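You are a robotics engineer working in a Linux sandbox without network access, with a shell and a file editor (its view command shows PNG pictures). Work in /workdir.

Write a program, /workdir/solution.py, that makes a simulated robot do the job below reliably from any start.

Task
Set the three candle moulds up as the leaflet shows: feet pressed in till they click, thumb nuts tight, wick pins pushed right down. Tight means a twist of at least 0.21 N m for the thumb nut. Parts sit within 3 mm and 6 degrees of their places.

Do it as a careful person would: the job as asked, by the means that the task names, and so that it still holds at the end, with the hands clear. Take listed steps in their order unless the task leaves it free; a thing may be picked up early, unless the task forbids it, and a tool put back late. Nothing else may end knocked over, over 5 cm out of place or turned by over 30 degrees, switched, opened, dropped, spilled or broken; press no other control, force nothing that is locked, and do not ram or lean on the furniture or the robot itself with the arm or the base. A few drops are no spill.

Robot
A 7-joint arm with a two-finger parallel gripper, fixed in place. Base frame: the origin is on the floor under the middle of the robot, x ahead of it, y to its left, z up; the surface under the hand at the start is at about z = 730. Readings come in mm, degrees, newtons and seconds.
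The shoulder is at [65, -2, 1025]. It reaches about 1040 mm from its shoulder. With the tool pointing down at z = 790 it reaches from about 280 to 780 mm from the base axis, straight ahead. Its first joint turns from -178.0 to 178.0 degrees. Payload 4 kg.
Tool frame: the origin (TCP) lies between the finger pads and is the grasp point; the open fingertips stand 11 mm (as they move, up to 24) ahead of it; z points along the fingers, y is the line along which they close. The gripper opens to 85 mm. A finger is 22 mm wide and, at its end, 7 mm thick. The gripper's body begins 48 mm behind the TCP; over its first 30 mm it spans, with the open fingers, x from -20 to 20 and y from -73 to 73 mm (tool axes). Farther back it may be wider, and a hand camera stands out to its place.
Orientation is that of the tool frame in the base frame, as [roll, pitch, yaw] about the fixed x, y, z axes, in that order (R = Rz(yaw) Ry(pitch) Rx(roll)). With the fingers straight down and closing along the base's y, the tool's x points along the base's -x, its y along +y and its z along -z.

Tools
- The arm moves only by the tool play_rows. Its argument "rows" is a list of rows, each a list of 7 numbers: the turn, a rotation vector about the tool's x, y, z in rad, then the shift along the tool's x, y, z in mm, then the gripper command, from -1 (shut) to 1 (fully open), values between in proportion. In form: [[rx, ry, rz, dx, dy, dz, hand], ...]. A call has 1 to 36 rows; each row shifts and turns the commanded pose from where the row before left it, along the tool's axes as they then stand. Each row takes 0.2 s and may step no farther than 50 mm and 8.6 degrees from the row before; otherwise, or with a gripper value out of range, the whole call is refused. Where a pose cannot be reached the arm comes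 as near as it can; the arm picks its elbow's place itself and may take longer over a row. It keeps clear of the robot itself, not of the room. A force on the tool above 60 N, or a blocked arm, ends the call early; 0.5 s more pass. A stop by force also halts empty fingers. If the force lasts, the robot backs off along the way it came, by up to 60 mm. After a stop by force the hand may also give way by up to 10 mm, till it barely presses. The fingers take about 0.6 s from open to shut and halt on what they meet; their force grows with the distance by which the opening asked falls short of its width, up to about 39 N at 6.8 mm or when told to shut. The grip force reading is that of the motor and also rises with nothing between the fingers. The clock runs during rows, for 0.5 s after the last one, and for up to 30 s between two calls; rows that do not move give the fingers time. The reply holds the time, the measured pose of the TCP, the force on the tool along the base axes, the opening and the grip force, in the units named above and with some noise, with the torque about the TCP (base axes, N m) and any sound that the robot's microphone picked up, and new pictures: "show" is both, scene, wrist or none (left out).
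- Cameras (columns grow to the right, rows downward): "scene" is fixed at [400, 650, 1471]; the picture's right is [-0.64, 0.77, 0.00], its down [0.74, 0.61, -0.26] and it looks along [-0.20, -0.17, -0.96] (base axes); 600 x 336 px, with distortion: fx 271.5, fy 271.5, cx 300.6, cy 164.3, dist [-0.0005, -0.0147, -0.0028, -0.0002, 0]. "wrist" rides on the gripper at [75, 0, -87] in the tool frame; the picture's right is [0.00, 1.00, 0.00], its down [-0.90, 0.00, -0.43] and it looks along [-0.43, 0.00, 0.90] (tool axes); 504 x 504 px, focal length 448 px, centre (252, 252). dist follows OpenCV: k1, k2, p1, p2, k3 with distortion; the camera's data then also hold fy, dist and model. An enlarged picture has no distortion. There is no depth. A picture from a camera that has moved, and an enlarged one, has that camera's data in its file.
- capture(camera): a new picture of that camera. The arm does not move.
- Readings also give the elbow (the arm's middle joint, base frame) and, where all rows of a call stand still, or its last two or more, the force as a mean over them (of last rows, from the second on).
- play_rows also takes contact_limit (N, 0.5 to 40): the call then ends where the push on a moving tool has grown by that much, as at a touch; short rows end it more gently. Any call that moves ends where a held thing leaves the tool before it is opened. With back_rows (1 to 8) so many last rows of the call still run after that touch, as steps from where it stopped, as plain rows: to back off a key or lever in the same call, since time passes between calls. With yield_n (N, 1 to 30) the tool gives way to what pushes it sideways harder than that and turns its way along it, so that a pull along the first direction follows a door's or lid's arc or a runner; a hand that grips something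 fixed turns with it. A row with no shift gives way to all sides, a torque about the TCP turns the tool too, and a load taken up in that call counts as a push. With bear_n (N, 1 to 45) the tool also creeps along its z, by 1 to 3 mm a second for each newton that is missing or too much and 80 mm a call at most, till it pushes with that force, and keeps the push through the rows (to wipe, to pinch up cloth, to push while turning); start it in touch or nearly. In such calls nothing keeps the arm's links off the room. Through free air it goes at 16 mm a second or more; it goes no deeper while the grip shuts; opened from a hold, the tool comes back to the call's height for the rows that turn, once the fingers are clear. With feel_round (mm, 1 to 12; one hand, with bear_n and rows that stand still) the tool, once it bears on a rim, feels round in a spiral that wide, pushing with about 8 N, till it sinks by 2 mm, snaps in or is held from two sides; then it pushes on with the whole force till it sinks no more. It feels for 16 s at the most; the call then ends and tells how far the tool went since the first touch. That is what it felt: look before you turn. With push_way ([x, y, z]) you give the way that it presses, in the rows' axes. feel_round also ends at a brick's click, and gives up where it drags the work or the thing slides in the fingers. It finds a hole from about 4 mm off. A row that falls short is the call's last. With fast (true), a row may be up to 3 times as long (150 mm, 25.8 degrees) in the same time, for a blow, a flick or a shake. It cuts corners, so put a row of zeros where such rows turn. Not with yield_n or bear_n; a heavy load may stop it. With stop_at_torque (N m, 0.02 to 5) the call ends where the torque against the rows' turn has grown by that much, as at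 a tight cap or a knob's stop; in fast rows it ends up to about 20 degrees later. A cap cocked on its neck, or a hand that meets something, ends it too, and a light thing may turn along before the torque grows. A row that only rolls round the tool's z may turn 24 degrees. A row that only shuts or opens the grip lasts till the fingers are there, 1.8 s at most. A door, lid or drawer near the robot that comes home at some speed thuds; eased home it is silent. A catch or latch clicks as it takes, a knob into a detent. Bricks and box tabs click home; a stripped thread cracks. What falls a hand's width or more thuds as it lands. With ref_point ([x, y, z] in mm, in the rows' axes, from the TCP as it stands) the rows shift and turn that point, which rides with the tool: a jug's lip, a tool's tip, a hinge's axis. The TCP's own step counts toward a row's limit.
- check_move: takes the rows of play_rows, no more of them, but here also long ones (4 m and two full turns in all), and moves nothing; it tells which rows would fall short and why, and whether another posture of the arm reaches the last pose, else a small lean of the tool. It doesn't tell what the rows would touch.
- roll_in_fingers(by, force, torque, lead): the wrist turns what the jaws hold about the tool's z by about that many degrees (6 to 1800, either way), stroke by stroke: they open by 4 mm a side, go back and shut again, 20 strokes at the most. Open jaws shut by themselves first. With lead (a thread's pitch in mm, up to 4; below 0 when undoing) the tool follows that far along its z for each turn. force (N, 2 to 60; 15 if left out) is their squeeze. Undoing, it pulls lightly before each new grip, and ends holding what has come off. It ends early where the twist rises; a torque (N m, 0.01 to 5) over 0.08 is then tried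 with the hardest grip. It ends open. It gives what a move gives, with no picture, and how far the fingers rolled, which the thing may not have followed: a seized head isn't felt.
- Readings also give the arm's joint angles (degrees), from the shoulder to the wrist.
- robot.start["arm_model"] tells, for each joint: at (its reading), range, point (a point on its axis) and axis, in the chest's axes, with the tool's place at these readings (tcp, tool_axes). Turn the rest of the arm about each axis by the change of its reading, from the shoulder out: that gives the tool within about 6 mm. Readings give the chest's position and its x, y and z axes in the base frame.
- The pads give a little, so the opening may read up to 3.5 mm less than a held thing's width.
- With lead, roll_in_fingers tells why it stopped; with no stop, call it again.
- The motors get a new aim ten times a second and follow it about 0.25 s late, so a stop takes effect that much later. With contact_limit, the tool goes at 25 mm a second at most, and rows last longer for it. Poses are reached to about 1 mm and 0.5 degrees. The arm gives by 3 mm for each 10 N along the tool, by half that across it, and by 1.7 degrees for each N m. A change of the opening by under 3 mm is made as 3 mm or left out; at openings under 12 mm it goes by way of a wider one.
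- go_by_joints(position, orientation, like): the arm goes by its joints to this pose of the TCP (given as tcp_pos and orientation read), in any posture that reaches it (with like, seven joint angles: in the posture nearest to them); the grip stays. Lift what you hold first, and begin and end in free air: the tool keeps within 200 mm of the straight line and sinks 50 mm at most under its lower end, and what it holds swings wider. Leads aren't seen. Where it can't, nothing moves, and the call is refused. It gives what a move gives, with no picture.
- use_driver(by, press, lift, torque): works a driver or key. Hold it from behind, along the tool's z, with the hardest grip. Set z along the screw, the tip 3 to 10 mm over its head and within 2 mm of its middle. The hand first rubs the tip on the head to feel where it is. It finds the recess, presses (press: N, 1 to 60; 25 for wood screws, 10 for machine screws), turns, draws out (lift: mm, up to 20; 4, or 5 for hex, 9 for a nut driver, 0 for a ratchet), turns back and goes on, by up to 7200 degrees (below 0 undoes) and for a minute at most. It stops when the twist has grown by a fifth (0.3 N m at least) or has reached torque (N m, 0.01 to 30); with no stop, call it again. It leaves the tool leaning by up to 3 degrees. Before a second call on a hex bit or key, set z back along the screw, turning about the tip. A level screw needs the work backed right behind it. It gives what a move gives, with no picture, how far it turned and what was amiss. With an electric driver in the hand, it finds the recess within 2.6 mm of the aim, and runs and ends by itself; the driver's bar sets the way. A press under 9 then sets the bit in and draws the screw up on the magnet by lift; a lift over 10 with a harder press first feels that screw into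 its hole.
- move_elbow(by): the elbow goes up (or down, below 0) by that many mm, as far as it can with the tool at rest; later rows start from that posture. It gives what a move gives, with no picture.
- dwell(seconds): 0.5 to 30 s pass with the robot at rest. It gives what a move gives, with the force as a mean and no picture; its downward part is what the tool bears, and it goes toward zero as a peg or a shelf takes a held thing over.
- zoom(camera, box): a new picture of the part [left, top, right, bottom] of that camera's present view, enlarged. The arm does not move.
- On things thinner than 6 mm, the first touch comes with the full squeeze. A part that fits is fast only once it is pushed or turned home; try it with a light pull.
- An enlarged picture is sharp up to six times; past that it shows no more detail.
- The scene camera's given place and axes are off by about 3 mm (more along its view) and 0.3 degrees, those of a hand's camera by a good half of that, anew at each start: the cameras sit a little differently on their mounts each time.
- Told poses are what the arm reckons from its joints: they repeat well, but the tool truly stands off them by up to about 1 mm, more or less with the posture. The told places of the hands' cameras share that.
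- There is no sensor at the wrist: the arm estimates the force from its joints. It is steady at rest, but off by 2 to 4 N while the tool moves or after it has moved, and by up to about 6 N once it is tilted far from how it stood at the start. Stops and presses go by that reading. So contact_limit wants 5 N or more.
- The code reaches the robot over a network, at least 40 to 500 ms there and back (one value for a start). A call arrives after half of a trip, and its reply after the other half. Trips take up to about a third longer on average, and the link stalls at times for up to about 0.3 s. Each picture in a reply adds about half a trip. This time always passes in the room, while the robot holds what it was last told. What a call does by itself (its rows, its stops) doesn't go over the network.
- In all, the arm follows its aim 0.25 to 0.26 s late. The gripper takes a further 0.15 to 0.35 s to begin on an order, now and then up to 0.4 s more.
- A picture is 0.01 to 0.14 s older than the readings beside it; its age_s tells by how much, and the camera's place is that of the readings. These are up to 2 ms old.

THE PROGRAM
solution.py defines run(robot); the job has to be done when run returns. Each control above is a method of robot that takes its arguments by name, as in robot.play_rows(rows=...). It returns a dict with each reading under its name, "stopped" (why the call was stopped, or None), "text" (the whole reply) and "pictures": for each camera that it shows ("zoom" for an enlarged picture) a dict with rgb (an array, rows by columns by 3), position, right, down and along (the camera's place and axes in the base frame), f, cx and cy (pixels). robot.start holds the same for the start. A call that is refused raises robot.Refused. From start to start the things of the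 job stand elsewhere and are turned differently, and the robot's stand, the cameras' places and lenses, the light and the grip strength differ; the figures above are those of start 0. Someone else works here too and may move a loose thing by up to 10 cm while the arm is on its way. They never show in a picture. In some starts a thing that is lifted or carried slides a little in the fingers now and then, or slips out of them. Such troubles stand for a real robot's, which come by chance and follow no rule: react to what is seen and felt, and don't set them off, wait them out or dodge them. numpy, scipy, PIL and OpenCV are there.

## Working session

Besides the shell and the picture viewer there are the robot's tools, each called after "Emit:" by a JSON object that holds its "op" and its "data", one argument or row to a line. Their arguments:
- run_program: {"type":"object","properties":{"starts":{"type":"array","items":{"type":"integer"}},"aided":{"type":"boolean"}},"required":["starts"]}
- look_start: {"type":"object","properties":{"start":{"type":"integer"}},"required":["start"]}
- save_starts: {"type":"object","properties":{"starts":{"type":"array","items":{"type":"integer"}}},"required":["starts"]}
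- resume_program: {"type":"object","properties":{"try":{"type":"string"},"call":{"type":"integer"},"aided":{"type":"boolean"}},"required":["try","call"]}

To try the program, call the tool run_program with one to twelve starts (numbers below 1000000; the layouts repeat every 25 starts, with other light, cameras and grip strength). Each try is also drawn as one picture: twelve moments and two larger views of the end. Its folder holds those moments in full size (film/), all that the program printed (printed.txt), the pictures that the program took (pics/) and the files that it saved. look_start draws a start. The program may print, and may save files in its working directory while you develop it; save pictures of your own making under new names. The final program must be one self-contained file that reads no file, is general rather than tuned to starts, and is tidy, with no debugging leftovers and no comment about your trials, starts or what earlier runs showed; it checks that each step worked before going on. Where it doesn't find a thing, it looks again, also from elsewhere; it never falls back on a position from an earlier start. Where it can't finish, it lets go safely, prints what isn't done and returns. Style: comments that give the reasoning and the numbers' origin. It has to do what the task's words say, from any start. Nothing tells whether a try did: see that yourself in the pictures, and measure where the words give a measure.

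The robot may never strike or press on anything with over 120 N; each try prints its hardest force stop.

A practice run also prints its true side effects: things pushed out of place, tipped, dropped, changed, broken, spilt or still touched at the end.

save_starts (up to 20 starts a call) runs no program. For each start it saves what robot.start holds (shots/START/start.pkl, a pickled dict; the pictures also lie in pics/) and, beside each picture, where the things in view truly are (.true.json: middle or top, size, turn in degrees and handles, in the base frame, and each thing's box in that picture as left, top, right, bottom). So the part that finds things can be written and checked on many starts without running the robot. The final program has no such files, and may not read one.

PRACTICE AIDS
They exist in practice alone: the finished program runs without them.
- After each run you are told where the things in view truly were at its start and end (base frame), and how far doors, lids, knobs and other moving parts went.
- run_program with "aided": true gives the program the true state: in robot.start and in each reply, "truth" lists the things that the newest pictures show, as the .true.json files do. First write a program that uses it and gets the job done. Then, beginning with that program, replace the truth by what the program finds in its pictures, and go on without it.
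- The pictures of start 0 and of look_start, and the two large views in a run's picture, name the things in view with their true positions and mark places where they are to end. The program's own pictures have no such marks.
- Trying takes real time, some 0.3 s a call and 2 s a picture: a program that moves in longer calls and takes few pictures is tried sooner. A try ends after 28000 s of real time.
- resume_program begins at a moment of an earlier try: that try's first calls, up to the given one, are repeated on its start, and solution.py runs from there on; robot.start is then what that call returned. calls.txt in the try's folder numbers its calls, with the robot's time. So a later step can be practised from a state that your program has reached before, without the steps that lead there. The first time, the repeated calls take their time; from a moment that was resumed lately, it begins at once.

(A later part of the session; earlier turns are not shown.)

```bash
cd /workdir && wc -l src/*.py && cat src/a_shapes.py src/b_vision.py
```

```text
  249 src/a_shapes.py
  201 src/b_vision.py
  254 src/c_arm.py
  384 src/d_scene.py
  331 src/e_search.py
  592 src/f_job.py
 2011 total
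"""Sets up the candle mould set as its leaflet shows: feet, tubes, bridge, thumb nuts, wick pins.

Every part has a known shape, whose edges are fitted to pictures of the hand's camera. A part is
measured where it lies, again in the fingers, and its place is measured just before it goes in.
Parts that lie on their side, lean, or are too far off for an upright hand are first stood on a
free spot of the board. Units are mm, degrees and newtons; a pose is a 4 x 4 matrix in the base
frame.
"""
import itertools
import re
from collections import Counter
from contextlib import suppress
from functools import cache, cached_property, partial
from typing import NamedTuple

import cv2
import numpy as np
from scipy import ndimage
from scipy.spatial import cKDTree
from scipy.spatial.transform import Rotation

# ------------------------------------------------------------------------------------------------
# Poses
# ------------------------------------------------------------------------------------------------

UP = np.array([0.0, 0.0, 1.0])
EYE = np.eye(3)
DOWN = np.diag([1.0, -1.0, -1.0])   # the tool pointing down, its camera on the +x side


def first(items):
    return items[0]


def unit(v):
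    return v / np.maximum(np.linalg.norm(v, axis=-1, keepdims=True), 1e-9)


def wrap(angle):
    return (angle + 180) % 360 - 180


def turn(axis, angle):
    """Rotation matrix about an axis (a vector, or 0, 1, 2 for x, y, z)."""
    axis = EYE[axis] if isinstance(axis, int) else unit(np.asarray(axis, float))
    return cv2.Rodrigues(axis * np.radians(angle))[0]


def pose(place=(0, 0, 0), axes=EYE):
    T = np.eye(4)
    T[:3, :3], T[:3, 3] = axes, place
    return T


def inverse(T):
    return pose(-T[:3, :3].T @ T[:3, 3], T[:3, :3].T)


def apply(T, points):
    return np.asarray(points) @ T[:3, :3].T + T[:3, 3]


def shifted(T, by):
    return pose(T[:3, 3] + by, T[:3, :3])


def backed(T, by):
    return shifted(T, -by * T[:3, 2])


def turned(T, R, about):
    return pose(R @ (T[:3, 3] - about) + about, R @ T[:3, :3])


def angle_between(a, b):
    return np.degrees(np.arccos(np.clip(unit(a) @ unit(b), -1, 1)))


def distance(A, B):
    return np.linalg.norm(A[:3, 3] - B[:3, 3])


def turn_between(A, B):
    return np.degrees(np.arccos(np.clip((np.trace(A[:3, :3].T @ B[:3, :3]) - 1) / 2, -1, 1)))


def heading(v):
    return np.degrees(np.arctan2(v[1], v[0]))


def swing(a, b):
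    """The smallest rotation that takes direction a to direction b."""
    axis = np.cross(a, b)
    return turn(axis if np.linalg.norm(axis) > 1e-9 else 0, angle_between(a, b))


def levelled(T, z):
    return pose([*T[:2, 3], z], turn(2, heading(T[:3, 0])))


def grid(T, half, step):
    """Points that fill a rectangle with these half sides, round the origin of the frame T."""
    x, y = (np.arange(-h, h + 0.01, step) for h in np.broadcast_to(half, 2))
    return apply(T, np.stack(np.meshgrid(x, y, [0.0], indexing="ij"), axis=-1).reshape(-1, 3))


# ------------------------------------------------------------------------------------------------
# Shapes. All sizes were measured in enlarged pictures of the parts, to about 0.2 mm. A shape's
# origin is the middle of its underside, as it stands in the finished set.
# ------------------------------------------------------------------------------------------------

TABLE_Z = 730.0
BOARD_THICK = 9.0
BOARD_Z = TABLE_Z + BOARD_THICK
BOARD_HALF = np.array([290.0, 170.0])
PLATE_HALF = np.array([137.0, 39.8])
PLATE_THICK = 12.0
SEAT_HIGH = 6.0
FLANGE_HIGH = 17.0
FOOT_HIGH = 28.0
TUBE_LONG = 80.0
POST_X = 124.0
POST_TOP = 140.3
BRIDGE_THICK = 14.0
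BRIDGE_Z = PLATE_THICK + FLANGE_HIGH + TUBE_LONG    # the bridge lies on the tubes
NUT_HIGH = 16.0
THREAD_LEAD = 1.25                                  # the posts are M8
THREAD_RUN = 7.4                                    # a nut's way to the bridge, by counting turns
PIN_ROD = 100.0
PIN_LONG = 121.0
HOLDER_HIGH = 40.0
HOLDER_PLACE = (0, 134, BOARD_THICK)                # the pins' holder is fixed to the board
HOLDER_HOLES = (-60, 0, 60)
ROUND = 32                                          # sides that stand for a circle

# For each mould: its sides, half its flange's width, and its seat's place along the plate.
MOULDS = {"square": (4, 24.5, -75.0), "round": (ROUND, 27.0, 0.0), "six-sided": (6, 26.5, 75.0)}


def lathe(sides, profile, creases=(), ribs=(), x=0.0, stretch=(1, 1)):
    """Faces and edges of a many-sided body with this profile of (half width, height) pairs.

    The rings listed in creases, and the corners along the stretches listed in ribs, always show
    in a picture. Other edges have too little contrast, and count only where they form an outline.
    """
    a = 2 * np.pi * (np.arange(sides) + (0.5 if sides % 4 == 0 else 0)) / sides
    ring = np.c_[np.cos(a), np.sin(a)] / np.cos(np.pi / sides) * stretch
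    V = np.array([np.c_[ring * r + [x, 0], np.full(sides, z)] for r, z in profile])
    W = np.roll(V, -1, axis=1)
    faces = np.stack([V[:-1], W[:-1], W[1:], V[1:]], axis=2)
    N = unit(np.cross(faces[:, :, 2] - faces[:, :, 0], faces[:, :, 3] - faces[:, :, 1]))
    edges = [(V[i, k], W[i, k], N[i - 1, k], N[i, k], i in creases)
             for i in range(1, len(profile) - 1) for k in range(sides)]
    edges += [(V[i, k], V[i + 1, k], N[i, k - 1], N[i, k], i in ribs and sides <= 6)
              for i in range(len(profile) - 1) for k in range(sides)]
    return faces.reshape(-1, 4, 3), [e for e in edges if e[2] @ e[3] < 0.9999]


def block(half, high, **marks):
    return lathe(4, [(0, 0), (1, 0), (1, high), (0, high)], stretch=half, **marks)


def hole(radius, x, z, side):
    """The mouth of a hole in a face at height z that looks up (side 1) or down (side -1)."""
    profile = [(radius + 0.1, z), (radius, z), (radius, z - 0.1 * side)][::side]
    return lathe(16, profile, creases=[1], x=x)


def face_points(face, gap):
    a, b, c, d = face
    u = np.linspace(0, 1, 2 + int(max(np.linalg.norm([b - a, c - d], axis=1)) / gap))[:, None, None]
    v = np.linspace(0, 1, 2 + int(np.linalg.norm(d - a) / gap))[:, None]
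    return ((a + u * (b - a)) * (1 - v) + (d + u * (c - d)) * v).reshape(-1, 3)


def thinned(points, cell):
    """One point for each cube of this size: the one farthest out from the points' middle."""
    points = points[np.argsort(-np.linalg.norm(points - points.mean(axis=0), axis=1))]
    return points[np.unique(np.round(points / cell), axis=0, return_index=True)[1]]


class Shape:
    """Faces that hide things, points along the edges, and a cloud of points on the surface."""

    def __init__(self, pieces, gap=2.0):
        self.pieces = pieces
        self.faces = np.concatenate([faces for faces, _ in pieces])
        a, b, n1, n2, crease = map(np.array, zip(*[e for _, edges in pieces for e in edges]))
        counts = np.maximum(1, np.round(np.linalg.norm(b - a, axis=1) / gap)).astype(int)
        i = np.repeat(np.arange(len(a)), counts)
        t = np.concatenate([(np.arange(n) + 0.5) / n for n in counts])
        self.points = a[i] + t[:, None] * (b - a)[i]
        self.tangents, self.crease = unit(b - a)[i], crease[i]
        self.normals = n1[i], n2[i]
        corners = self.faces.reshape(-1, 3)
        self.low, self.high = corners.min(axis=0), corners.max(axis=0)
        self.middle = (self.low + self.high) / 2
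        self.radius = np.linalg.norm(corners - self.middle, axis=1).max()
        self.cloud = thinned(np.concatenate([face_points(face, 3) for face in self.faces]), 4)


def joined(members):
    """One shape made of several, each given with its pose."""
    return Shape([(apply(T, faces), [(*apply(T, [a, b]), T[:3, :3] @ n1, T[:3, :3] @ n2, crease)
                                     for a, b, n1, n2, crease in edges])
                  for shape, T in members for faces, edges in shape.pieces], gap=2.5)


def foot_shape(sides, r):
    spigot = r - 6.5
    return Shape([lathe(sides, [(0, 0), (r - 0.8, 0), (r, 0.8), (r, FLANGE_HIGH),
                                (spigot, FLANGE_HIGH), (spigot, 23.9), (spigot - 2.5, FOOT_HIGH),
                                (12, FOOT_HIGH), (2.55, 16.6), (2.55, 0), (3, 0)],
                        creases=[3, 4, 6, 7, 8, 9], ribs=[2])])


def tube_shape(sides, r):
    outer, inner = r - 3, r - 6
    return Shape([lathe(sides, [(inner, 1), (inner, 0), (outer, 0), (outer, TUBE_LONG),
                                (inner, TUBE_LONG), (inner, 1)], creases=[1, 2, 3, 4], ribs=[2])])


def plate_shape():
    z, top = PLATE_THICK, PLATE_THICK + SEAT_HIGH
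    seats = [lathe(sides, [(r + 4, z), (r + 3.6, z), (r + 3.6, top), (r + 3.1, top),
                           (r + 0.6, top - 2.3), (r + 0.6, z), (r, z)], creases=[1, 5], x=x)
             for sides, r, x in MOULDS.values()]
    posts = [lathe(16, [(3.85, z), (3.85, POST_TOP - 0.9), (3, POST_TOP), (0, POST_TOP)],
                   creases=[2], x=x) for x in (-POST_X, POST_X)]
    return Shape(seats + posts + [block(PLATE_HALF, z - 0.5)], gap=3)


def bridge_shape():
    holes = [(4.25, -POST_X), (4.25, POST_X)] + [(2.1, x) for _, _, x in MOULDS.values()]
    return Shape([block((137.5, 12), BRIDGE_THICK, creases=[1, 2])]
                 + [hole(r, x, z, side) for r, x in holes
                    for z, side in ((BRIDGE_THICK, 1), (0, -1))], gap=3)


PLATE = plate_shape()
BRIDGE = bridge_shape()
BOARD = Shape([block(BOARD_HALF, BOARD_THICK)], gap=8)
HOLDER = Shape([block((85, 15), HOLDER_HIGH)], gap=3)
NUT = Shape([lathe(12, [(4.2, 2), (4.2, 1.2), (5.3, 0), (7.9, 0), (7.9, 5.8), (13.5, 5.8),
                        (14.5, 6.8), (14.5, 15), (13.5, NUT_HIGH), (4.4, NUT_HIGH), (4.2, 2)],
                   creases=[1, 3, 6, 8, 9])], gap=1.5)
PIN_HEAD = Shape([lathe(24, [(2, PIN_ROD), (5.8, PIN_ROD), (7.4, 101), (7.4, 116.5), (5, PIN_LONG),
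                             (0, PIN_LONG)], creases=[4])])
PIN = Shape(PIN_HEAD.pieces + [lathe(24, [(0, 0), (0.5, 0), (2, 5), (2, PIN_ROD)])])


# ------------------------------------------------------------------------------------------------
# Fitting a shape to pictures
# ------------------------------------------------------------------------------------------------

class View:
    """A picture, its camera's pose, and the faces (fingers, other parts) that hide things in it."""

    def __init__(self, picture, hand=np.zeros((0, 4, 3))):
        self.rgb = picture["rgb"]
        self.f = picture["f"]
        self.centre = np.array([picture["cx"], picture["cy"]]) - 0.5    # counted in pixel middles
        u, _, vt = np.linalg.svd(np.c_[picture["right"], picture["down"], picture["along"]])
        self.told = self.camera = pose(picture["position"], u @ vt)
        self.hand = self.cover = hand
        self.smooth = cv2.GaussianBlur(self.rgb.astype(np.float32), (0, 0), 0.8)
        self.fields, self.shade = {}, None      # kept for directions() and shade()

    @property
    def eye(self):
        return self.camera[:3, 3]

    def project(self, points):
        q = (points - self.eye) @ self.camera[:3, :3]
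        return q[..., :2] / np.maximum(q[..., 2:], 1.0) * self.f + self.centre

    def contains(self, pixels, border=3):
        size = np.array(self.rgb.shape[1::-1])
        return ((pixels >= border) & (pixels <= size - 1 - border)).all(axis=-1)

    def scale(self, point):
        """Pixels per mm at this point."""
        return self.f / max((point - self.eye) @ self.camera[:3, 2], 1.0)

    @cached_property
    def clear(self):
        """1 where the picture shows the room, 0 where it shows the fingers."""
        mask = np.ones(self.rgb.shape[:2], np.float32)
        for face in self.project(self.hand):
            cv2.fillConvexPoly(mask, np.round(face).astype(np.int32), 0)
        return cv2.erode(mask, np.ones((7, 7)))

    def directions(self, point):
        """The edges' direction as (cos, sin) of its double angle, spread over 2 mm at this point."""
        blur = max(2, round(2 * min(self.scale(point), 4)))
        if blur not in self.fields:
            image = np.sqrt(self.smooth) * 16       # evens out contrast between light and shade
            gx, gy = (cv2.Sobel(image, -1, *d, scale=1 / 8) for d in ((1, 0), (0, 1)))
            weight = self.clear / ((gx * gx + gy * gy).sum(axis=2) + 5.0 ** 2)  # grain is below 5
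            field = np.dstack([(gx * gx - gy * gy).sum(axis=2), 2 * (gx * gy).sum(axis=2)])
            self.fields[blur] = cv2.GaussianBlur(field * weight[..., None], (0, 0), blur) * blur / 2
        return self.fields[blur]

    @cached_property
    def tint(self):
        """Red and blue against green, as logarithms. Unlike brightness, exposure leaves it alone."""
        light = np.log(self.smooth + 6)
        return light[..., [0, 2]] - light[..., [1]]

    def sees(self, points):
        """Which of these points lie in the picture, and not behind the fingers."""
        return pick_up(self.clear, self.project(points)) > 0


def sample(image, pixels):
    """The image's values at a 2D array of pixel places; zero outside it."""
    return cv2.remap(image, pixels.astype(np.float32), None, cv2.INTER_LINEAR)


def pick_up(image, pixels):
    """The image's values at a list of pixel places, however long; zero outside it."""
    x, y = np.round(np.clip(pixels, -1, image.shape[1::-1])).astype(int).T
    return np.pad(image, [(0, 1), (0, 1)] + [(0, 0)] * (image.ndim - 2))[y, x]


def hidden(points, eye, faces):
    """Which points lie at least half a millimetre behind one of these convex faces."""
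    faces = (faces - eye).astype(np.float32)
    normals = np.cross(faces[:, 2] - faces[:, 0], faces[:, 3] - faces[:, 1])
    depths = (normals * faces[:, 0]).sum(axis=1)
    front = depths < 0
    if not front.any() or not len(points):
        return np.zeros(len(points), bool)
    faces, rays = faces[front], (points - eye).astype(np.float32)
    rays *= 1 - 0.5 / np.linalg.norm(rays, axis=1, keepdims=True)
    behind = rays @ normals[front].T < depths[front]
    for k in range(4):
        behind &= rays @ np.cross(faces[:, k], faces[:, (k + 1) % 4]).T <= 0
    return behind.any(axis=1)


def outline(shape, T, view, clip=True):
    """The edge points that the view should show: their indices, pixels, and normals in it."""
    eye = apply(inverse(T), view.eye)
    a, b = (((eye - shape.points) * n).sum(axis=1) > 0 for n in shape.normals)
    i = np.flatnonzero(np.where(shape.crease, a | b, a != b))
    if clip:
        i = i[view.contains(view.project(apply(T, shape.points[i])))]
        i = i[~hidden(apply(T, shape.points[i]), view.eye, view.cover)]
    i = i[~hidden(shape.points[i], eye, shape.faces)]
    pixels = view.project(apply(T, shape.points[i]))
    along = view.project(apply(T, shape.points[i] + 0.1 * shape.tangents[i])) - pixels
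    # Edges that run toward the camera crowd into a few pixels and would count many times over.
    keep = np.linalg.norm(along, axis=1) > 0.025 * view.scale(apply(T, shape.middle))
    return i[keep], pixels[keep], unit(along[keep])[:, ::-1] * [1, -1]


def edge_offsets(view, pixels, normals, reach):
    """For each pixel, how far along its normal a clear edge lies; nan where there is none."""
    steps = np.arange(-reach - 2, reach + 3)
    line = pixels[:, None] + steps[None, :, None] * normals[:, None]
    aside = normals[:, None, ::-1] * [1.5, -1.5]
    left, middle, right = (sample(view.smooth, line + k * aside) for k in (-1, 0, 1))
    profile = (left + middle + right) / 3
    slope = np.linalg.norm(profile[:, 2:] - profile[:, :-2], axis=2) / 2
    slant = np.linalg.norm(right - left, axis=2)[:, 2:-2] / 3
    before, here, after = slope[:, :-2], slope[:, 1:-1], slope[:, 2:]
    # An edge is a peak of the slope above the grain, and runs within 30 degrees of the model's.
    peak = (here >= before) & (here > after) & (here > 2.0) & (slant < 0.6 * here + 0.5)
    merit = peak * np.minimum(here, 7.0) * np.exp(-1.5 * (steps[2:-2] / reach) ** 2)
    rows, best = np.arange(len(pixels)), merit.argmax(axis=1)
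    before, here, after = before[rows, best], here[rows, best], after[rows, best]
    offsets = steps[best + 2] + 0.5 * (before - after) / np.minimum(before - 2 * here + after, -1e-6)
    return np.where(merit[rows, best] > 0, offsets, np.nan)


def edge_equations(shape, T, view, reach, about):
    """Each matched edge point's miss in mm, and how a small shift and turn would close it.

    Returns the rows, the misses, their weights, and how many points the view should show.
    """
    i, pixels, normals = outline(shape, T, view)
    if not len(i):
        return np.zeros((0, 6)), np.zeros(0), np.zeros(0), 0
    scale = view.scale(apply(T, shape.middle))
    reach = max(2, round(reach * scale))
    offsets = edge_offsets(view, pixels, normals, reach)
    ok = np.isfinite(offsets)
    points, normals = apply(T, shape.points[i[ok]]), normals[ok]
    across = np.c_[normals, -((pixels[ok] - view.centre) * normals).sum(axis=1) / view.f]
    across = across @ view.camera[:3, :3].T
    scales = view.f / ((points - view.eye) @ view.camera[:3, 2])
    # A point is good to about 0.7 px, but its neighbours share part of its error.
    weights = 1 / ((1.5 / scales) ** 2 + 0.3 ** 2) / (1 + (offsets[ok] / (0.35 * reach)) ** 2)
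    rows = np.c_[across, np.cross(points - about, across)]
    return rows, offsets[ok] / scales, weights, len(i)


def agreement(shape, T, views):
    """The share of the shape's edge points that have an edge under them, and their number."""
    hits = count = 0
    for view in views:
        _, pixels, normals = outline(shape, T, view)
        if len(pixels):
            slack = max(1.0, 0.4 * view.scale(apply(T, shape.middle)))
            hits += (abs(edge_offsets(view, pixels, normals, int(slack) + 1)) < slack).sum()
            count += len(pixels)
    return hits / max(count, 1), count


FREE = (8, 8, 8, 15, 15, 15)            # how far a guess may be off: along and about x, y, z
FLAT = (8, 8, 0.01, 0.01, 0.01, 15)     # the same for a thing that stands on a known surface


def fit(shape, T, views, doubt=FREE, reaches=(3, 3, 2, 1.5, 1, 0.7, 0.7), axes=EYE, about=None):
    """Moves the pose T till the shape's edges lie on those in the views.

    doubt is given in these axes, for turns about this point of the shape. reaches is how far
    from the model, in mm, each round looks for edges.
    """
    about = shape.middle if about is None else about
    frame = np.kron(np.eye(2), axes)
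    prior = frame @ np.diag(1 / np.r_[doubt[:3], np.radians(doubt[3:])] ** 2) @ frame.T
    moved = np.zeros(6)
    for reach in reaches:
        pivot = apply(T, about)
        found = [edge_equations(shape, T, view, reach, pivot)[:3] for view in views]
        rows, misses, weights = map(np.concatenate, zip(*found))
        step = np.linalg.solve(rows.T @ (rows * weights[:, None]) + prior,
                               rows.T @ (weights * misses) - prior @ moved)
        moved += step
        T = shifted(turned(T, cv2.Rodrigues(step[3:])[0], pivot), step[:3])
    return T


def refit(shape, T, views, others, enough, doubt, **options):
    """Fits from the guess T, and if less than enough of the edges agree, from those of others().

    Returns the share that agrees, and the pose. Another fit has to be clearly better, and gains
    nothing by moving edges out of sight.
    """
    T = fit(shape, T, views, doubt, **options)
    best, count = agreement(shape, T, views)
    needed = best + 0.04
    for guess in others() if best < enough else []:
        guess = fit(shape, guess, views, doubt, **options)
        share, shown = agreement(shape, guess, views)
        if share * min(shown / max(count, 1), 1) > needed:
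            best, T, needed = share, guess, share * min(shown / max(count, 1), 1)
    return best, T
```

```bash
cd /workdir && cat src/c_arm.py src/d_scene.py
```

```text
# ------------------------------------------------------------------------------------------------
# The arm and the hand
# ------------------------------------------------------------------------------------------------

# From robot.start["arm_model"]. The arm is straight at 735 mm; its wrist bends by 117 degrees and
# rolls by 175 at the most. The limits here leave room for small corrections.
SHOULDER = np.array([60.0, 0.0, 1025.0])
UPPER_ARM, FOREARM, WRIST_TO_TCP = 420.8, 314.4, 309.5
SHORTEST, LONGEST, BEND_LIMIT, TWIST_LIMIT = 250.0, 732.0, 113.0, 155.0
LEAN_LIMIT = 58.0       # leaning farther from upright, the hand's body would come down on things
LEFTMOST = 75.0         # the robot's mast stands at a heading of 120 degrees, with a wide head
WIDE_OPEN = 85.0
CLEAR_Z = 1070.0        # above everything: the leaflet's top is at 1000
CAMERA = pose((75, 0, -87), turn(2, 90) @ turn(0, -25.5))   # in the tool, as the manual gives it


class Trouble(Exception):
    """A step did not go as it should."""


class FellShort(Trouble):
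    """The arm didn't get to a pose that should be in its reach."""


class Cornered(Trouble):
    """A part lies too close to other things to be gripped."""


class PlateMoved(Trouble):
    """The base plate isn't where it was."""


def fingertip(opening):
    """How far the fingertips stand ahead of the TCP. The fingers swing on links 57.5 mm long."""
    return np.sqrt(57.5 ** 2 - (opening / 2 - 5.5) ** 2) - 33


def hand_boxes(opening):
    """Boxes round the hand in tool axes, as x, y and z ranges, measured in pictures of it."""
    tip, y = fingertip(opening), opening / 2
    finger = [[(-11, 11), (y, y + 7.5), (tip - 38, tip)],           # pad
              [(-8, 8), (y + 7, y + 15), (tip - 38, tip - 7)],      # its backing
              [(-16, 16), (y - 3, y + 31), (tip - 56, tip - 36)],   # knuckle
              [(-20, 20), (0, max(y + 31, 66)), (-98, tip - 56)]]   # links
    other = [[x, (-far, -near), z] for x, (near, far), z in finger]
    body = [[(-20, 20), (-40, 40), (-98, -48)],                     # palm
            [(-38, 38), (-38, 38), (-300, -95)],                    # motor and wrist
            [(-55, -37), (-17, 17), (-120, -84)],                   # box on the motor's back
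            [(62, 98), (-17, 17), (-116, -82)],                     # camera
            [(38, 64), (-10, 10), (-126, -103)],                    # its bracket
            [(37, 82), (-47, 47), (-162, -135)]]                    # housing on the wrist
    return np.array(finger + other + body, float)


def box_corners(boxes):
    return np.stack([boxes[:, [0, 1, 2], pick] for pick in itertools.product((0, 1), repeat=3)], 1)


def box_faces(boxes):
    sides = [[0, 1, 3, 2], [4, 6, 7, 5], [0, 4, 5, 1], [2, 3, 7, 6], [0, 2, 6, 4], [1, 5, 7, 3]]
    return box_corners(boxes)[:, sides].reshape(-1, 4, 3)


def to_course(T, roll=0.0):
    """A pose as the wrist's place, the tool's lean, and its twist against the arm's heading.

    The twist is about the last joint's angle, and is given within half a turn of roll. Straight
    lines in these numbers stay in reach and don't wind that joint past its stop.
    """
    wrist, lean = T[:3, 3] - WRIST_TO_TCP * T[:3, 2], swing(-UP, T[:3, 2])
    twist = heading(lean.T @ T[:3, 0]) - heading(wrist - SHOULDER)
    return np.r_[wrist, cv2.Rodrigues(lean)[0].ravel()[:2], roll + wrap(twist - roll)]


def from_course(course):
    R = (cv2.Rodrigues(np.r_[course[3:5], 0])[0]
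         @ turn(2, course[5] + heading(course[:3] - SHOULDER)) @ DOWN)
    return pose(course[:3] + WRIST_TO_TCP * R[:, 2], R)


def strain(T):
    """How awkward a pose is for the arm with its elbow up; infinite if it is out of reach."""
    if -T[2, 2] < np.cos(np.radians(LEAN_LIMIT)):
        return np.inf
    course = to_course(T)
    out, twist, lean = course[:3] - SHOULDER, abs(course[5]), angle_between(T[:3, 2], -UP)
    stretch = np.linalg.norm(out)
    if not SHORTEST < stretch < LONGEST or twist > TWIST_LIMIT:
        return np.inf
    droop = np.arccos((stretch ** 2 + FOREARM ** 2 - UPPER_ARM ** 2) / (2 * stretch * FOREARM))
    aside = unit(np.cross(UP, out))
    forearm = turn(aside, np.degrees(droop)) @ unit(out)
    bend = angle_between(forearm, T[:3, 2])
    if bend > BEND_LIMIT:
        return np.inf
    inward = 90 - angle_between(np.cross(aside, forearm), T[:3, 2])     # near 0 it may turn over
    return (max(stretch - 705, 0) / 4 + max(290 - stretch, 0) / 10 + max(twist - 100, 0) / 25
            + max(bend - 102, 0) / 5 + np.clip(15 - inward, 0, 25) / 5 + (lean / 25) ** 2
            + max(heading(out) - LEFTMOST - 10, 0) / 6)


def within_stretch(course, stretch=720.0):
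    """The course point, drawn in toward the robot if the arm would be too short for it."""
    out = course[:3] - SHOULDER
    share = np.sqrt(stretch ** 2 - out[2] ** 2) / np.hypot(*out[:2])
    return np.r_[SHOULDER[:2] + out[:2] * min(share, 1), course[2:]]


def steps_between(a, b, step=36.0):
    """Poses from course point a to b, at most this many mm and 7.5 degrees apart."""
    for count in itertools.count(1):
        poses = [from_course(a + (b - a) * t) for t in np.linspace(0, 1, count + 1)]
        if all(np.linalg.norm(A[:3, 3] - B[:3, 3]) <= step and turn_between(A, B) <= 7.5
               for A, B in itertools.pairwise(poses)):
            return poses[1:]


def overview(point):
    """The tool's pose from which the camera looks down on a point, 430 mm away and above all things.

    The point shows a little above the picture's middle, clear of the fingers. The camera looks
    straight down at 550 mm from the shoulder, and inward or outward elsewhere, as the arm allows.
    Far to the left it looks aside, so that the arm stays away from the mast.
    """
    out = point[:2] - SHOULDER[:2]
    pitch = np.clip(25.5 + (np.linalg.norm(out) - 550) / 25, 12, 42)
    aside = 0.5 * max(heading(out) - LEFTMOST, 0)
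    R = turn(2, heading(out)) @ turn(0, aside) @ DOWN @ turn(1, pitch)
    T = pose(np.r_[point[:2], TABLE_Z + 30] - R @ apply(CAMERA, [0, -40, 430]), R)
    return from_course(within_stretch(to_course(T)))


class Arm:
    """The robot's controls in terms of poses. Every move is reckoned from the measured pose."""

    def __init__(self, robot):
        self.robot = robot
        self.opening = WIDE_OPEN
        self.mount = np.eye(4)      # how the camera truly sits against its told place
        self.offset = np.eye(4)     # from the tool's told pose to the one that the camera's implies
        self.sounds = []
        self.read(robot.start)

    def read(self, reply):
        axes = Rotation.from_euler("xyz", reply["orientation"], degrees=True).as_matrix()
        self.told = pose(reply["tcp_pos"], axes)
        self.tool = self.told @ self.offset
        self.sounds += re.findall("snap|click|pop|thud|crack", str(reply.get("heard")))
        self.joints = *_, forearm, bend, self.roll = reply["joint angles"]
        self.turned_over = bend < 0 and abs(forearm) > 90
        self.width, self.stopped = reply["gripper_width"], reply["stopped"]
        return self.stopped

    def follow(self, poses, **options):
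        """Plays a row to each pose. Returns why the arm stopped early, if it did."""
        rows = []
        for A, B in itertools.pairwise([self.tool] + poses):
            step = inverse(A) @ B
            rows.append([*map(float, Rotation.from_matrix(step[:3, :3]).as_rotvec()),
                         *map(float, step[:3, 3]), float(self.opening / WIDE_OPEN * 2 - 1)])
        for start in range(0, len(rows), 36):
            if self.read(self.robot.play_rows(rows=rows[start:start + 36], **options)):
                break
        return self.stopped

    def line(self, goal, step=20.0, **options):
        """Moves straight to a nearby pose, this many mm a row."""
        shift = goal[:3, 3] - self.tool[:3, 3]
        spin = Rotation.from_matrix(goal[:3, :3] @ self.tool[:3, :3].T).as_rotvec()
        count = int(max(np.linalg.norm(shift) / step, np.degrees(np.linalg.norm(spin)) / 6)) + 1
        poses = [pose(self.tool[:3, 3] + shift * t, cv2.Rodrigues(spin * t)[0] @ self.tool[:3, :3])
                 for t in np.arange(1, count + 1) / count]
        return self.follow(poses, **options)

    def shift(self, by, **options):
        return self.line(shifted(self.tool, by), **options)

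    def glide(self, goal, heights):
        """Comes down on a pose through these heights above it.

        The joints' friction leaves each move about 0.5 mm off, partly by chance. Making up only
        part of the miss in each step evens that out, where making up all of it would swing.
        """
        self.line(shifted(goal, heights[0] * UP))
        for height in heights[1:]:
            self.shift((goal[:3, 3] - self.tool[:3, 3]) * [0.6, 0.6, 1] + height * UP)

    def retreat(self, by):
        """Draws the open hand back. The robot may take that for the loss of a part, and stop once."""
        goal = backed(self.tool, by)
        if self.line(goal):
            self.line(goal)

    def pose_at(self, joints):
        """The tool's pose at these joint angles."""
        start = self.robot.start
        model = start["arm_model"]
        T = pose(model["tcp"], np.transpose(model["tool_axes"]))
        for i in reversed(range(7)):
            T = turned(T, turn(model["axis"][i], joints[i] - model["at"][i]), model["point"][i])
        return pose(start["chest position"], np.transpose(start["chest axes"])) @ T

    def untangle(self):
        """Goes up, and by the joints into the usual posture: elbow up, wrist bent down.

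        The elbow may swing aside till the wrist meets its stops, and a wrist that passes through
        straight may turn over. That can only be undone by way of a straight wrist, and in short
        hops, as the robot won't stray far from a straight line.
        """
        self.shift(max(CLEAR_Z - self.tool[2, 3], 0) * UP)
        ahead = min(heading(self.tool[:3, 3] - SHOULDER), LEFTMOST - 15)
        forearm, roll = np.clip(self.joints[4::2], -150, 150)
        stages = np.array([self.joints, [ahead, 0, 0, 105, forearm, 0, roll],
                           [ahead, 0, 0, 105, 0, 10, 0], [ahead, 15, 0, 90, 0, 75, 0]])
        hops = [joints for a, b in itertools.pairwise(stages)
                for joints in np.linspace(a, b, int(abs(b - a).max() / 20) + 2)[1:]]
        if min(self.pose_at(joints)[2, 3] for joints in hops) < 960:    # it may sink by 50 mm more
            return
        for joints in hops:
            T = self.pose_at(joints)
            angles = Rotation.from_matrix(T[:3, :3]).as_euler("xyz", degrees=True)
            with suppress(self.robot.Refused):
                self.read(self.robot.go_by_joints(position=T[:3, 3].tolist(),
                                                  orientation=angles.tolist(), like=joints.tolist()))

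    def grip(self, opening):
        self.opening = float(np.clip(opening, 0, WIDE_OPEN))
        self.follow([self.tool])

    def screw(self, angle, torque):
        """Turns a nut on. Returns how far the fingers went, and whether this twist stopped them."""
        reply = self.robot.roll_in_fingers(by=float(angle), torque=torque, lead=THREAD_LEAD)
        return reply["fingers rolled"], "torque asked" in str(self.read(reply))

    def look(self, at=None):
        """A view from the hand's camera, or one enlarged four times round this point."""
        if at is None:
            picture = self.robot.capture(camera="wrist")["pictures"]["wrist"]
        else:
            x, y, z = apply(inverse(self.tool @ CAMERA), at)
            corner = np.clip(np.array([x, y]) / z * 448 + 252 - 63, 0, 504 - 126).astype(int)
            box = [*corner.tolist(), *(corner + 126).tolist()]
            picture = self.robot.zoom(camera="wrist", box=box)["pictures"]["zoom"]
        view = View(picture)
        view.camera = view.told @ self.mount
        # The told poses of tool and camera differ by up to 1 mm, by the posture. Things are
        # measured from the camera's, so the tool's is brought into line with that.
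        if at is None:
            self.tool = view.told @ inverse(CAMERA)
            self.offset = inverse(self.told) @ self.tool
        view.hand = view.cover = apply(self.tool, box_faces(hand_boxes(self.width)[:8]))
        return view


# ------------------------------------------------------------------------------------------------
# The parts, the free space, and plans that keep to it
# ------------------------------------------------------------------------------------------------

PLAY = 10.0     # the fingers open this much wider than a part: 5 mm a side, for errors of about 1
GATE = 60.0     # from this far back the camera sees a whole part, clear of the fingers
LIFT = 50.0     # draws a pin out of its holder, which is 40 mm high
ROOMY = 14.0    # the distance kept from things on the way
# What a plan costs at best (see Room.cost): the fingertips always come close to what a part goes on.
USUAL_COST = {"foot": 4, "tube": 3, "bridge": 10, "nut": 4, "pin": 20}
# The tilts at which a part rests. The hand turns it by 110 degrees at the most, so one that is
# upside down goes onto its side first; where there is no room for that, it is moved as it lies.
TILTS = {"foot": (0, 90, 180), "tube": (0, 90), "bridge": (0,), "nut": (0, 90, 180), "pin": (87,)}


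class Grasp(NamedTuple):
    T: np.ndarray       # the tool's pose in the part's frame
    width: float
    pitch: float        # against the part's axis
    cost: float
    direct: bool        # whether the part can go into its place with it
    style: tuple        # the same for grasps that differ only by the part's symmetry


class Part:
    """A part of the set: how it looks, how it may be held, and where it belongs and was last seen.

    tint is its colour against the board's grey (see View.tint); bare metal has none. holds lists
    pairs of a height on its axis that the pads cover, and how far past it the fingertips go. The
    deepest comes first and is much preferred, as a carried part may slide by some millimetres.
    The tool may pitch by up to lean against that axis while the part goes in. The part first
    touches its place, given in the plate's frame, at entry above its final height, and is let go
    at rest above it.
    """

    def __init__(self, name, shape, sides, width, tint, holds, lean, place, entry, rest=0.0):
        self.name, self.shape, self.sides, self.width = name, shape, sides, width
        self.kind = name.split()[-1]
        self.tint = tint and np.array(tint)
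        self.holds, self.lean = holds, lean
        self.place, self.entry, self.rest = pose(place), entry, rest
        self.hold = holds[0][0] * UP
        self.box = np.c_[shape.low, shape.high][None]
        self.turns = [pose(axes=turn(2, angle)) for angle in np.arange(0, 360, 360 / min(sides, 16))]
        self.ends = [np.eye(4)]     # a tube and the bridge are the same upside down
< truncated lines 302-358 >
...   [(60, 10), (68, 10), (48, 10)], 16, (x, 0, PLATE_THICK + FLANGE_HIGH),
                  FOOT_HIGH - FLANGE_HIGH)
             for name, (sides, r, x) in MOULDS.items()]
    bridge = Part("bridge", BRIDGE, 2, 24, (0.12, -0.2), [(8, 5), (10, 3), (11, 2)], 8,
                  (0, 0, BRIDGE_Z), POST_TOP - BRIDGE_Z)
    top = BRIDGE_Z + BRIDGE_THICK
    # A nut slides down its post till the thread takes it.
    nuts = [Part("thumb nut", NUT, 12, 29, (0.1, -0.45), [(10, 6.5), (11, 5), (11, 2.5)], 8,
                 (x, 0, top), POST_TOP - top, 6.8) for x in (-POST_X, POST_X)]
    pins = [Part("wick pin", PIN, ROUND, 14.8, (0.2, -0.2), [(111, 7), (113, 6), (113, 3)], 45,
                 (x, 0, top - PIN_ROD), PIN_ROD, 4.0) for _, _, x in MOULDS.values()]
    return feet + tubes + [bridge] + nuts + pins


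class Scene:
    """What is known to stand where."""

    def __init__(self):
        self.parts = make_parts()
        self.board = self.holder = self.plate = None
        self.grey = self.table_tint = None  # the tints of board and table, in this camera and light
        self.assembly = PLATE               # the plate with the parts that are on it
        self.clutter = np.zeros((0, 3))     # points on things that don't belong to the set

    def of_kind(self, kind):
        return [part for part in self.parts if part.kind == kind]

    def move_plate(self, plate):
        for part in self.parts:
            if part.placed:
                part.T = plate @ inverse(self.plate) @ part.T
        self.plate = plate

    def mark(self, part, placed):
        part.placed = placed
        self.assembly = joined([(PLATE, np.eye(4))] + [(p.shape, inverse(self.plate) @ p.T)
                                                       for p in self.parts if p.placed])

    def accept(self, part, T):
        """Whether T is the part's place, or a little above it. If so, it now counts as placed."""
        place = part.like(self.plate @ part.place, T)
        *aside, above = apply(inverse(place) @ T, part.hold) - part.hold
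        askew = part.kind != "nut" and turn_between(place, T) > 12
        if (askew or np.hypot(*aside) > 2.5 or angle_between(T[:3, 2], UP) > 7
                or not -3 < above < (27 if part.kind == "pin" else part.rest + 2.5)):
            return False
        part.T = levelled(T, place[2, 3] + (max(above, 0) if part.rest else 0))
        self.mark(part, True)
        return True

    def places(self, part):
        """The poses in which a part may be let go."""
        return [shifted(self.plate @ part.place @ spin, part.rest * UP) for spin in part.turns]

    def haunts(self, part):
        """Poses in which to look for a part first: the last one known, and the holder's holes."""
        poses = [] if part.T is None else [part.T]
        if part.kind == "pin":
            others = [pin.T for pin in self.of_kind("pin") if pin is not part and pin.T is not None]
            holes = [self.holder @ pose([x, 0, 0]) for x in HOLDER_HOLES]
            poses += [hole for hole in holes if all(distance(hole, T) > 20 for T in others)]
        return poses

    def things(self, without=None):
        things = [(PLATE, self.plate), (HOLDER, self.holder)]
        things += [(part.shape, part.T) for part in self.parts if part is not without]
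        return [(shape, T) for shape, T in things if T is not None]

    def faces(self, without=None):
        return np.concatenate([apply(T, shape.faces) for shape, T in self.things(without)])

    def ground(self, points, border=0.0):
        """The height of the table, the board or the seats' rims under these points."""
        height = np.full(len(points), TABLE_Z)
        for T, half, high in ((self.board, BOARD_HALF, BOARD_THICK),
                              (self.plate, PLATE_HALF, PLATE_THICK + SEAT_HIGH)):
            if T is not None:
                over = (abs(apply(inverse(T), points)[:, :2]) < half + border).all(axis=1)
                height[over] = T[2, 3] + high
        return height

    def tops(self, points, part):
        """The height at which a part would come to lie at these points, on whatever is there."""
        cloud = np.concatenate([apply(T, shape.cloud) for shape, T in self.things(part)
                                if shape is not PLATE])
        under = cKDTree(cloud[:, :2]).query_ball_point(points[:, :2], part.width / 3)
        return np.array([cloud[i, 2].max(initial=z) for i, z in zip(under, self.ground(points))])


class Room:
    """The free space, as it is with one part taken out."""

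    def __init__(self, scene, without=None):
        self.scene = scene
        points = np.concatenate([apply(T, shape.cloud) for shape, T in scene.things(without)]
                                + [scene.clutter])
        self.points = points[points[:, 2] > scene.ground(points, 1) + 1]

    def gaps(self, T, boxes):
        """How far these boxes at T are above the ground, and from other things (30 mm at most)."""
        corners = box_corners(boxes)
        edges = (corners[:, [0, 1, 2, 3, 0, 1, 4, 5]] + corners[:, [4, 5, 6, 7, 2, 3, 6, 7]]) / 2
        outer = apply(T, np.concatenate([corners, edges], axis=1).reshape(-1, 3))
        low, high = boxes[..., 0], boxes[..., 1]
        points = apply(inverse(T), self.points)
        near = ((points > low.min(axis=0) - 30) & (points < high.max(axis=0) + 30)).all(axis=1)
        outside = np.maximum(abs(points[near, None] - (low + high) / 2) - (high - low) / 2, 0)
        return ((outer[:, 2] - self.scene.ground(outer, 3)).min(),
                np.sqrt((outside ** 2).sum(axis=2).min(initial=30 ** 2)))

    def cost(self, T, width, rise, limit=np.inf):
        """How awkward it is to grip or let go at T; infinite where it would be over the limit.

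        The open hand comes or goes along its axis, and the shut hand straight up by rise.
        """
        back = [backed(T, by) for by in (0, 20, 40, GATE)]
        raised = [shifted(T, height * UP) for height in np.arange(rise, 5, -25)]
        cost, least = max(map(strain, back + raised)), np.inf
        for A, opening in [(T, width)] + [(A, width + PLAY) for A in back] + [
                (A, width) for A in raised]:
            if cost + 25 / least >= limit:
                return np.inf
            above, aside = self.gaps(A, hand_boxes(opening))
            if above < 1.5 or aside < 2:
                return np.inf
            least = min(least, aside)
        return cost + 25 / least

    def best_spot(self, G, width, spots, rise):
        """Of these poses for a part held with the tool at G, the handiest, after its cost."""
        best = np.inf, None
        for least, spot in sorted(((strain(spot @ G), spot) for spot in spots), key=first):
            if least + 25 / 30 >= best[0]:
                break
            best = min(best, (self.cost(spot @ G, width, rise, best[0]), spot), key=first)
        return best

    def free_spots(self, part, tilt=0):
        """Poses for a part on the roomiest few spots of the board within easy reach.

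        A part that isn't upright has to lie so that the leaning hand can turn it further. It may
        drop the last 3 mm, since the fingers that turn a nut over stand out past it.
        """
        board = self.scene.board
        corners = apply(self.scene.plate, grid(np.eye(4), PLATE_HALF, 19.9))
        things = cKDTree(np.r_[self.points, corners][:, :2])
        points = grid(shifted(board, BOARD_THICK * UP), BOARD_HALF - 50, 20)
        merit = (np.minimum(things.query(points[:, :2])[0], 90)
                 - abs(np.linalg.norm((points - SHOULDER)[:, :2], axis=1) - 460) / 8)
        resting = rested(part, turn(0, tilt))
        onward = [grasp for grasp in part.grasps if abs(abs(grasp.pitch) - tilt + 45) < 8
                  and abs((resting @ grasp.T)[2, 1]) < 0.01 and apply(
                      resting @ grasp.T, box_corners(hand_boxes(grasp.width)))[..., 2].min() > 1.5]
        onward = sorted(onward, key=lambda grasp: grasp.cost)[:4]
        spots = []
        while len(spots) < 60 and merit.max() > -np.inf:
            point = points[merit.argmax()]
            merit[np.linalg.norm(points - point, axis=1) < 35] = -np.inf
            for yaw in range(0, 360, 15):
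                T = pose(point, board[:3, :3] @ turn(2, yaw)) @ resting
                cloud = apply(T, part.shape.cloud[::3])
                if (things.query(cloud[:, :2])[0].min() > 20
                        and (abs(apply(inverse(board), cloud)[:, :2]) < BOARD_HALF - 10).all()
                        and (not tilt or any(self.cost(T @ grasp.T, grasp.width, LIFT, 10) < np.inf
                                             for grasp in onward))):
                    spots.append(T)
        return [shifted(T @ spin, 3 * UP) for T in spots for spin in part.turns] if tilt else spots

    def plan(self, part, spots, rise, direct):
        """The best way to take a part to one of these poses.

        Returns the cost of taking it, that of setting it down, the part's pose and the grasp.
        """
        options, poses = [], [part.T @ end for end in part.ends]
        if part.sides == ROUND and abs(part.T[2, 2]) < 0.5:     # rolled so that the pads are level
            poses = [T @ pose(axes=turn(2, heading(T[2]) + roll))
                     for T in poses for roll in (0, -7.5, 7.5)]
        for T, grasp in itertools.product(poses, part.grasps):
            tool = T @ grasp.T
            if (grasp.direct or not direct) and (least := strain(tool)) < np.inf:
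                again = sum(turn_between(tool, other) < 25 for other in part.failed)
                options.append((least, grasp.cost + 3 * again, T, grasp))
        best, settings = (np.inf, 0, None, None), {}
        for least, extra, T, grasp in sorted(options, key=lambda option: sum(option[:2])):
            setting = settings.get(grasp.style, 25 / 30)
            if least + extra + setting + 25 / 30 >= sum(best[:2]):
                continue
            taking = extra + self.cost(T @ grasp.T, grasp.width, LIFT,
                                       sum(best[:2]) - extra - setting)
            if taking < np.inf:
                if grasp.style not in settings:
                    settings[grasp.style] = self.best_spot(grasp.T, grasp.width, spots, rise)[0]
                best = min(best, (taking, settings[grasp.style], T, grasp),
                           key=lambda option: sum(option[:2]))
        return best

    def ways_out(self, part):
        """Straight ways along which a part can slide to more room, the best first."""
        scene, things, from_above = self.scene, cKDTree(self.points), cKDTree(self.points[:, :2])
        cloud, hold = apply(part.T, part.shape.cloud), apply(part.T, part.hold)

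        def touching(way):
            return ((things.query(cloud + way, distance_upper_bound=3)[0] < 3)
                    | (cloud[:, 2] < scene.ground(cloud + way) - 2)).sum()

        def merit(way):
            return (min(from_above.query((hold + way)[:2])[0], 100) - np.linalg.norm(way) / 20
                    - max(np.linalg.norm((hold + way - SHOULDER)[:2]) - 560, 0) / 8)

        # Pushed any way but along its length, a lying part would roll or swing round.
        axis, ways = part.T[:3, 0 if part.kind == "bridge" else 2], []
        for angle in (0, -12, 12, 180) if abs(axis[2]) < 0.5 else range(0, 360, 30):
            for way in np.outer(range(10, 330, 10), turn(2, heading(axis) + angle)[:, 0]):
                # It stays on its level, and away from the table's edge in front of the board.
                if (touching(way) > touching(0) + 3
                        or np.ptp(scene.ground(np.array([hold, hold + way]), -10)) > 1
                        or apply(inverse(scene.board), hold + way)[1] < 30 - BOARD_HALF[1]):
                    break
                ways.append(way)
        return sorted((way for way in ways if merit(way) > merit(0 * way) + 5), key=merit)[::-1]

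    def plan_push(self, part):
        """Where to set the shut fingertips down behind a part, and the way to push it out.

        For a pin they come down over its rod, and catch its head by the shoulder.
        """
        pin, cloud = part.kind == "pin", apply(part.T, part.shape.cloud)
        tip = apply(part.T, part.hold if pin else part.shape.middle)
        tip[2] = tip[2] + 3 if pin else cloud[:, 2].min() + 6
        body, boxes = Room(self.scene), hand_boxes(0)
        body.points = cloud[cloud[:, 2] > tip[2]]

        def cost(T):
            if (least := strain(T)) == np.inf:
                return least
            gap = min(min(self.gaps(backed(T, by), boxes)) for by in (0, 20, 40, GATE))
            return least + 25 / gap if gap > 2 else np.inf

        @cache
        def hands(angle):
            frame, found = pose(tip, turn(2, angle)), []
            for twist, askew, roll, pitch, aside in itertools.product(
                    range(0, 360, 90), (0, -25, 25), range(-24, 25, 8), range(-16, 17, 8), (0, -8, 8)):
                R = turn(0, roll) @ turn(1, pitch) @ turn(2, twist + askew) @ DOWN
                T = backed(frame @ pose([0, aside, 0], R), fingertip(0))
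                while strain(T) < np.inf and body.gaps(T, boxes)[1] < PLAY / 2:
                    T = shifted(T, -4 * frame[:3, 0])
                found.append((cost(T) + abs(askew) / 6 + abs(pitch) / 3 + abs(aside) / 3, T))
            return [T for least, T in sorted(found, key=first)[:12] if least < np.inf]

        for way in self.ways_out(part):
            for T in hands(round(heading(way))):
                if all(cost(shifted(T, share * way)) < np.inf for share in np.linspace(1, 0, 16)):
                    return T, way
        raise Trouble(f"the {part.name} can't be pushed out")

    def route(self, start, roll, goal, opening, load=None):
        """The lowest way from start to goal that keeps clear: up, across and down.

        load is a held part's pose in the tool and its box. Each leg ends with a rest, since the
        arm follows a quarter of a second late and would cut the corner.
        """
        def gap(T):
            return min(*self.gaps(T, hand_boxes(opening)),
                       *(self.gaps(T @ load[0], load[1]) if load else [np.inf]))

        a, b = to_course(start, roll), to_course(goal)
        needs = min(gap(start) - 1, ROOMY), ROOMY, min(gap(goal) - 1, ROOMY)
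        best = -np.inf, None
        for rise in range(0, 280, 15):
            top = max(a[2], b[2]) + rise
            corners = [a] + [within_stretch(np.r_[c[:2], top, c[3:]]) for c in (a, b)] + [b]
            legs = [steps_between(p, q) for p, q in itertools.pairwise(corners)]
            spare = min(gap(T) - need for leg, need in zip(legs, needs) for T in leg)
            if spare > best[0]:
                best = spare, [T for leg in legs for T in leg + leg[-1:]]
            if spare >= 0:
                break
        if best[0] < -ROOMY / 2:
            raise Trouble("no free way")
        return best[1]
```

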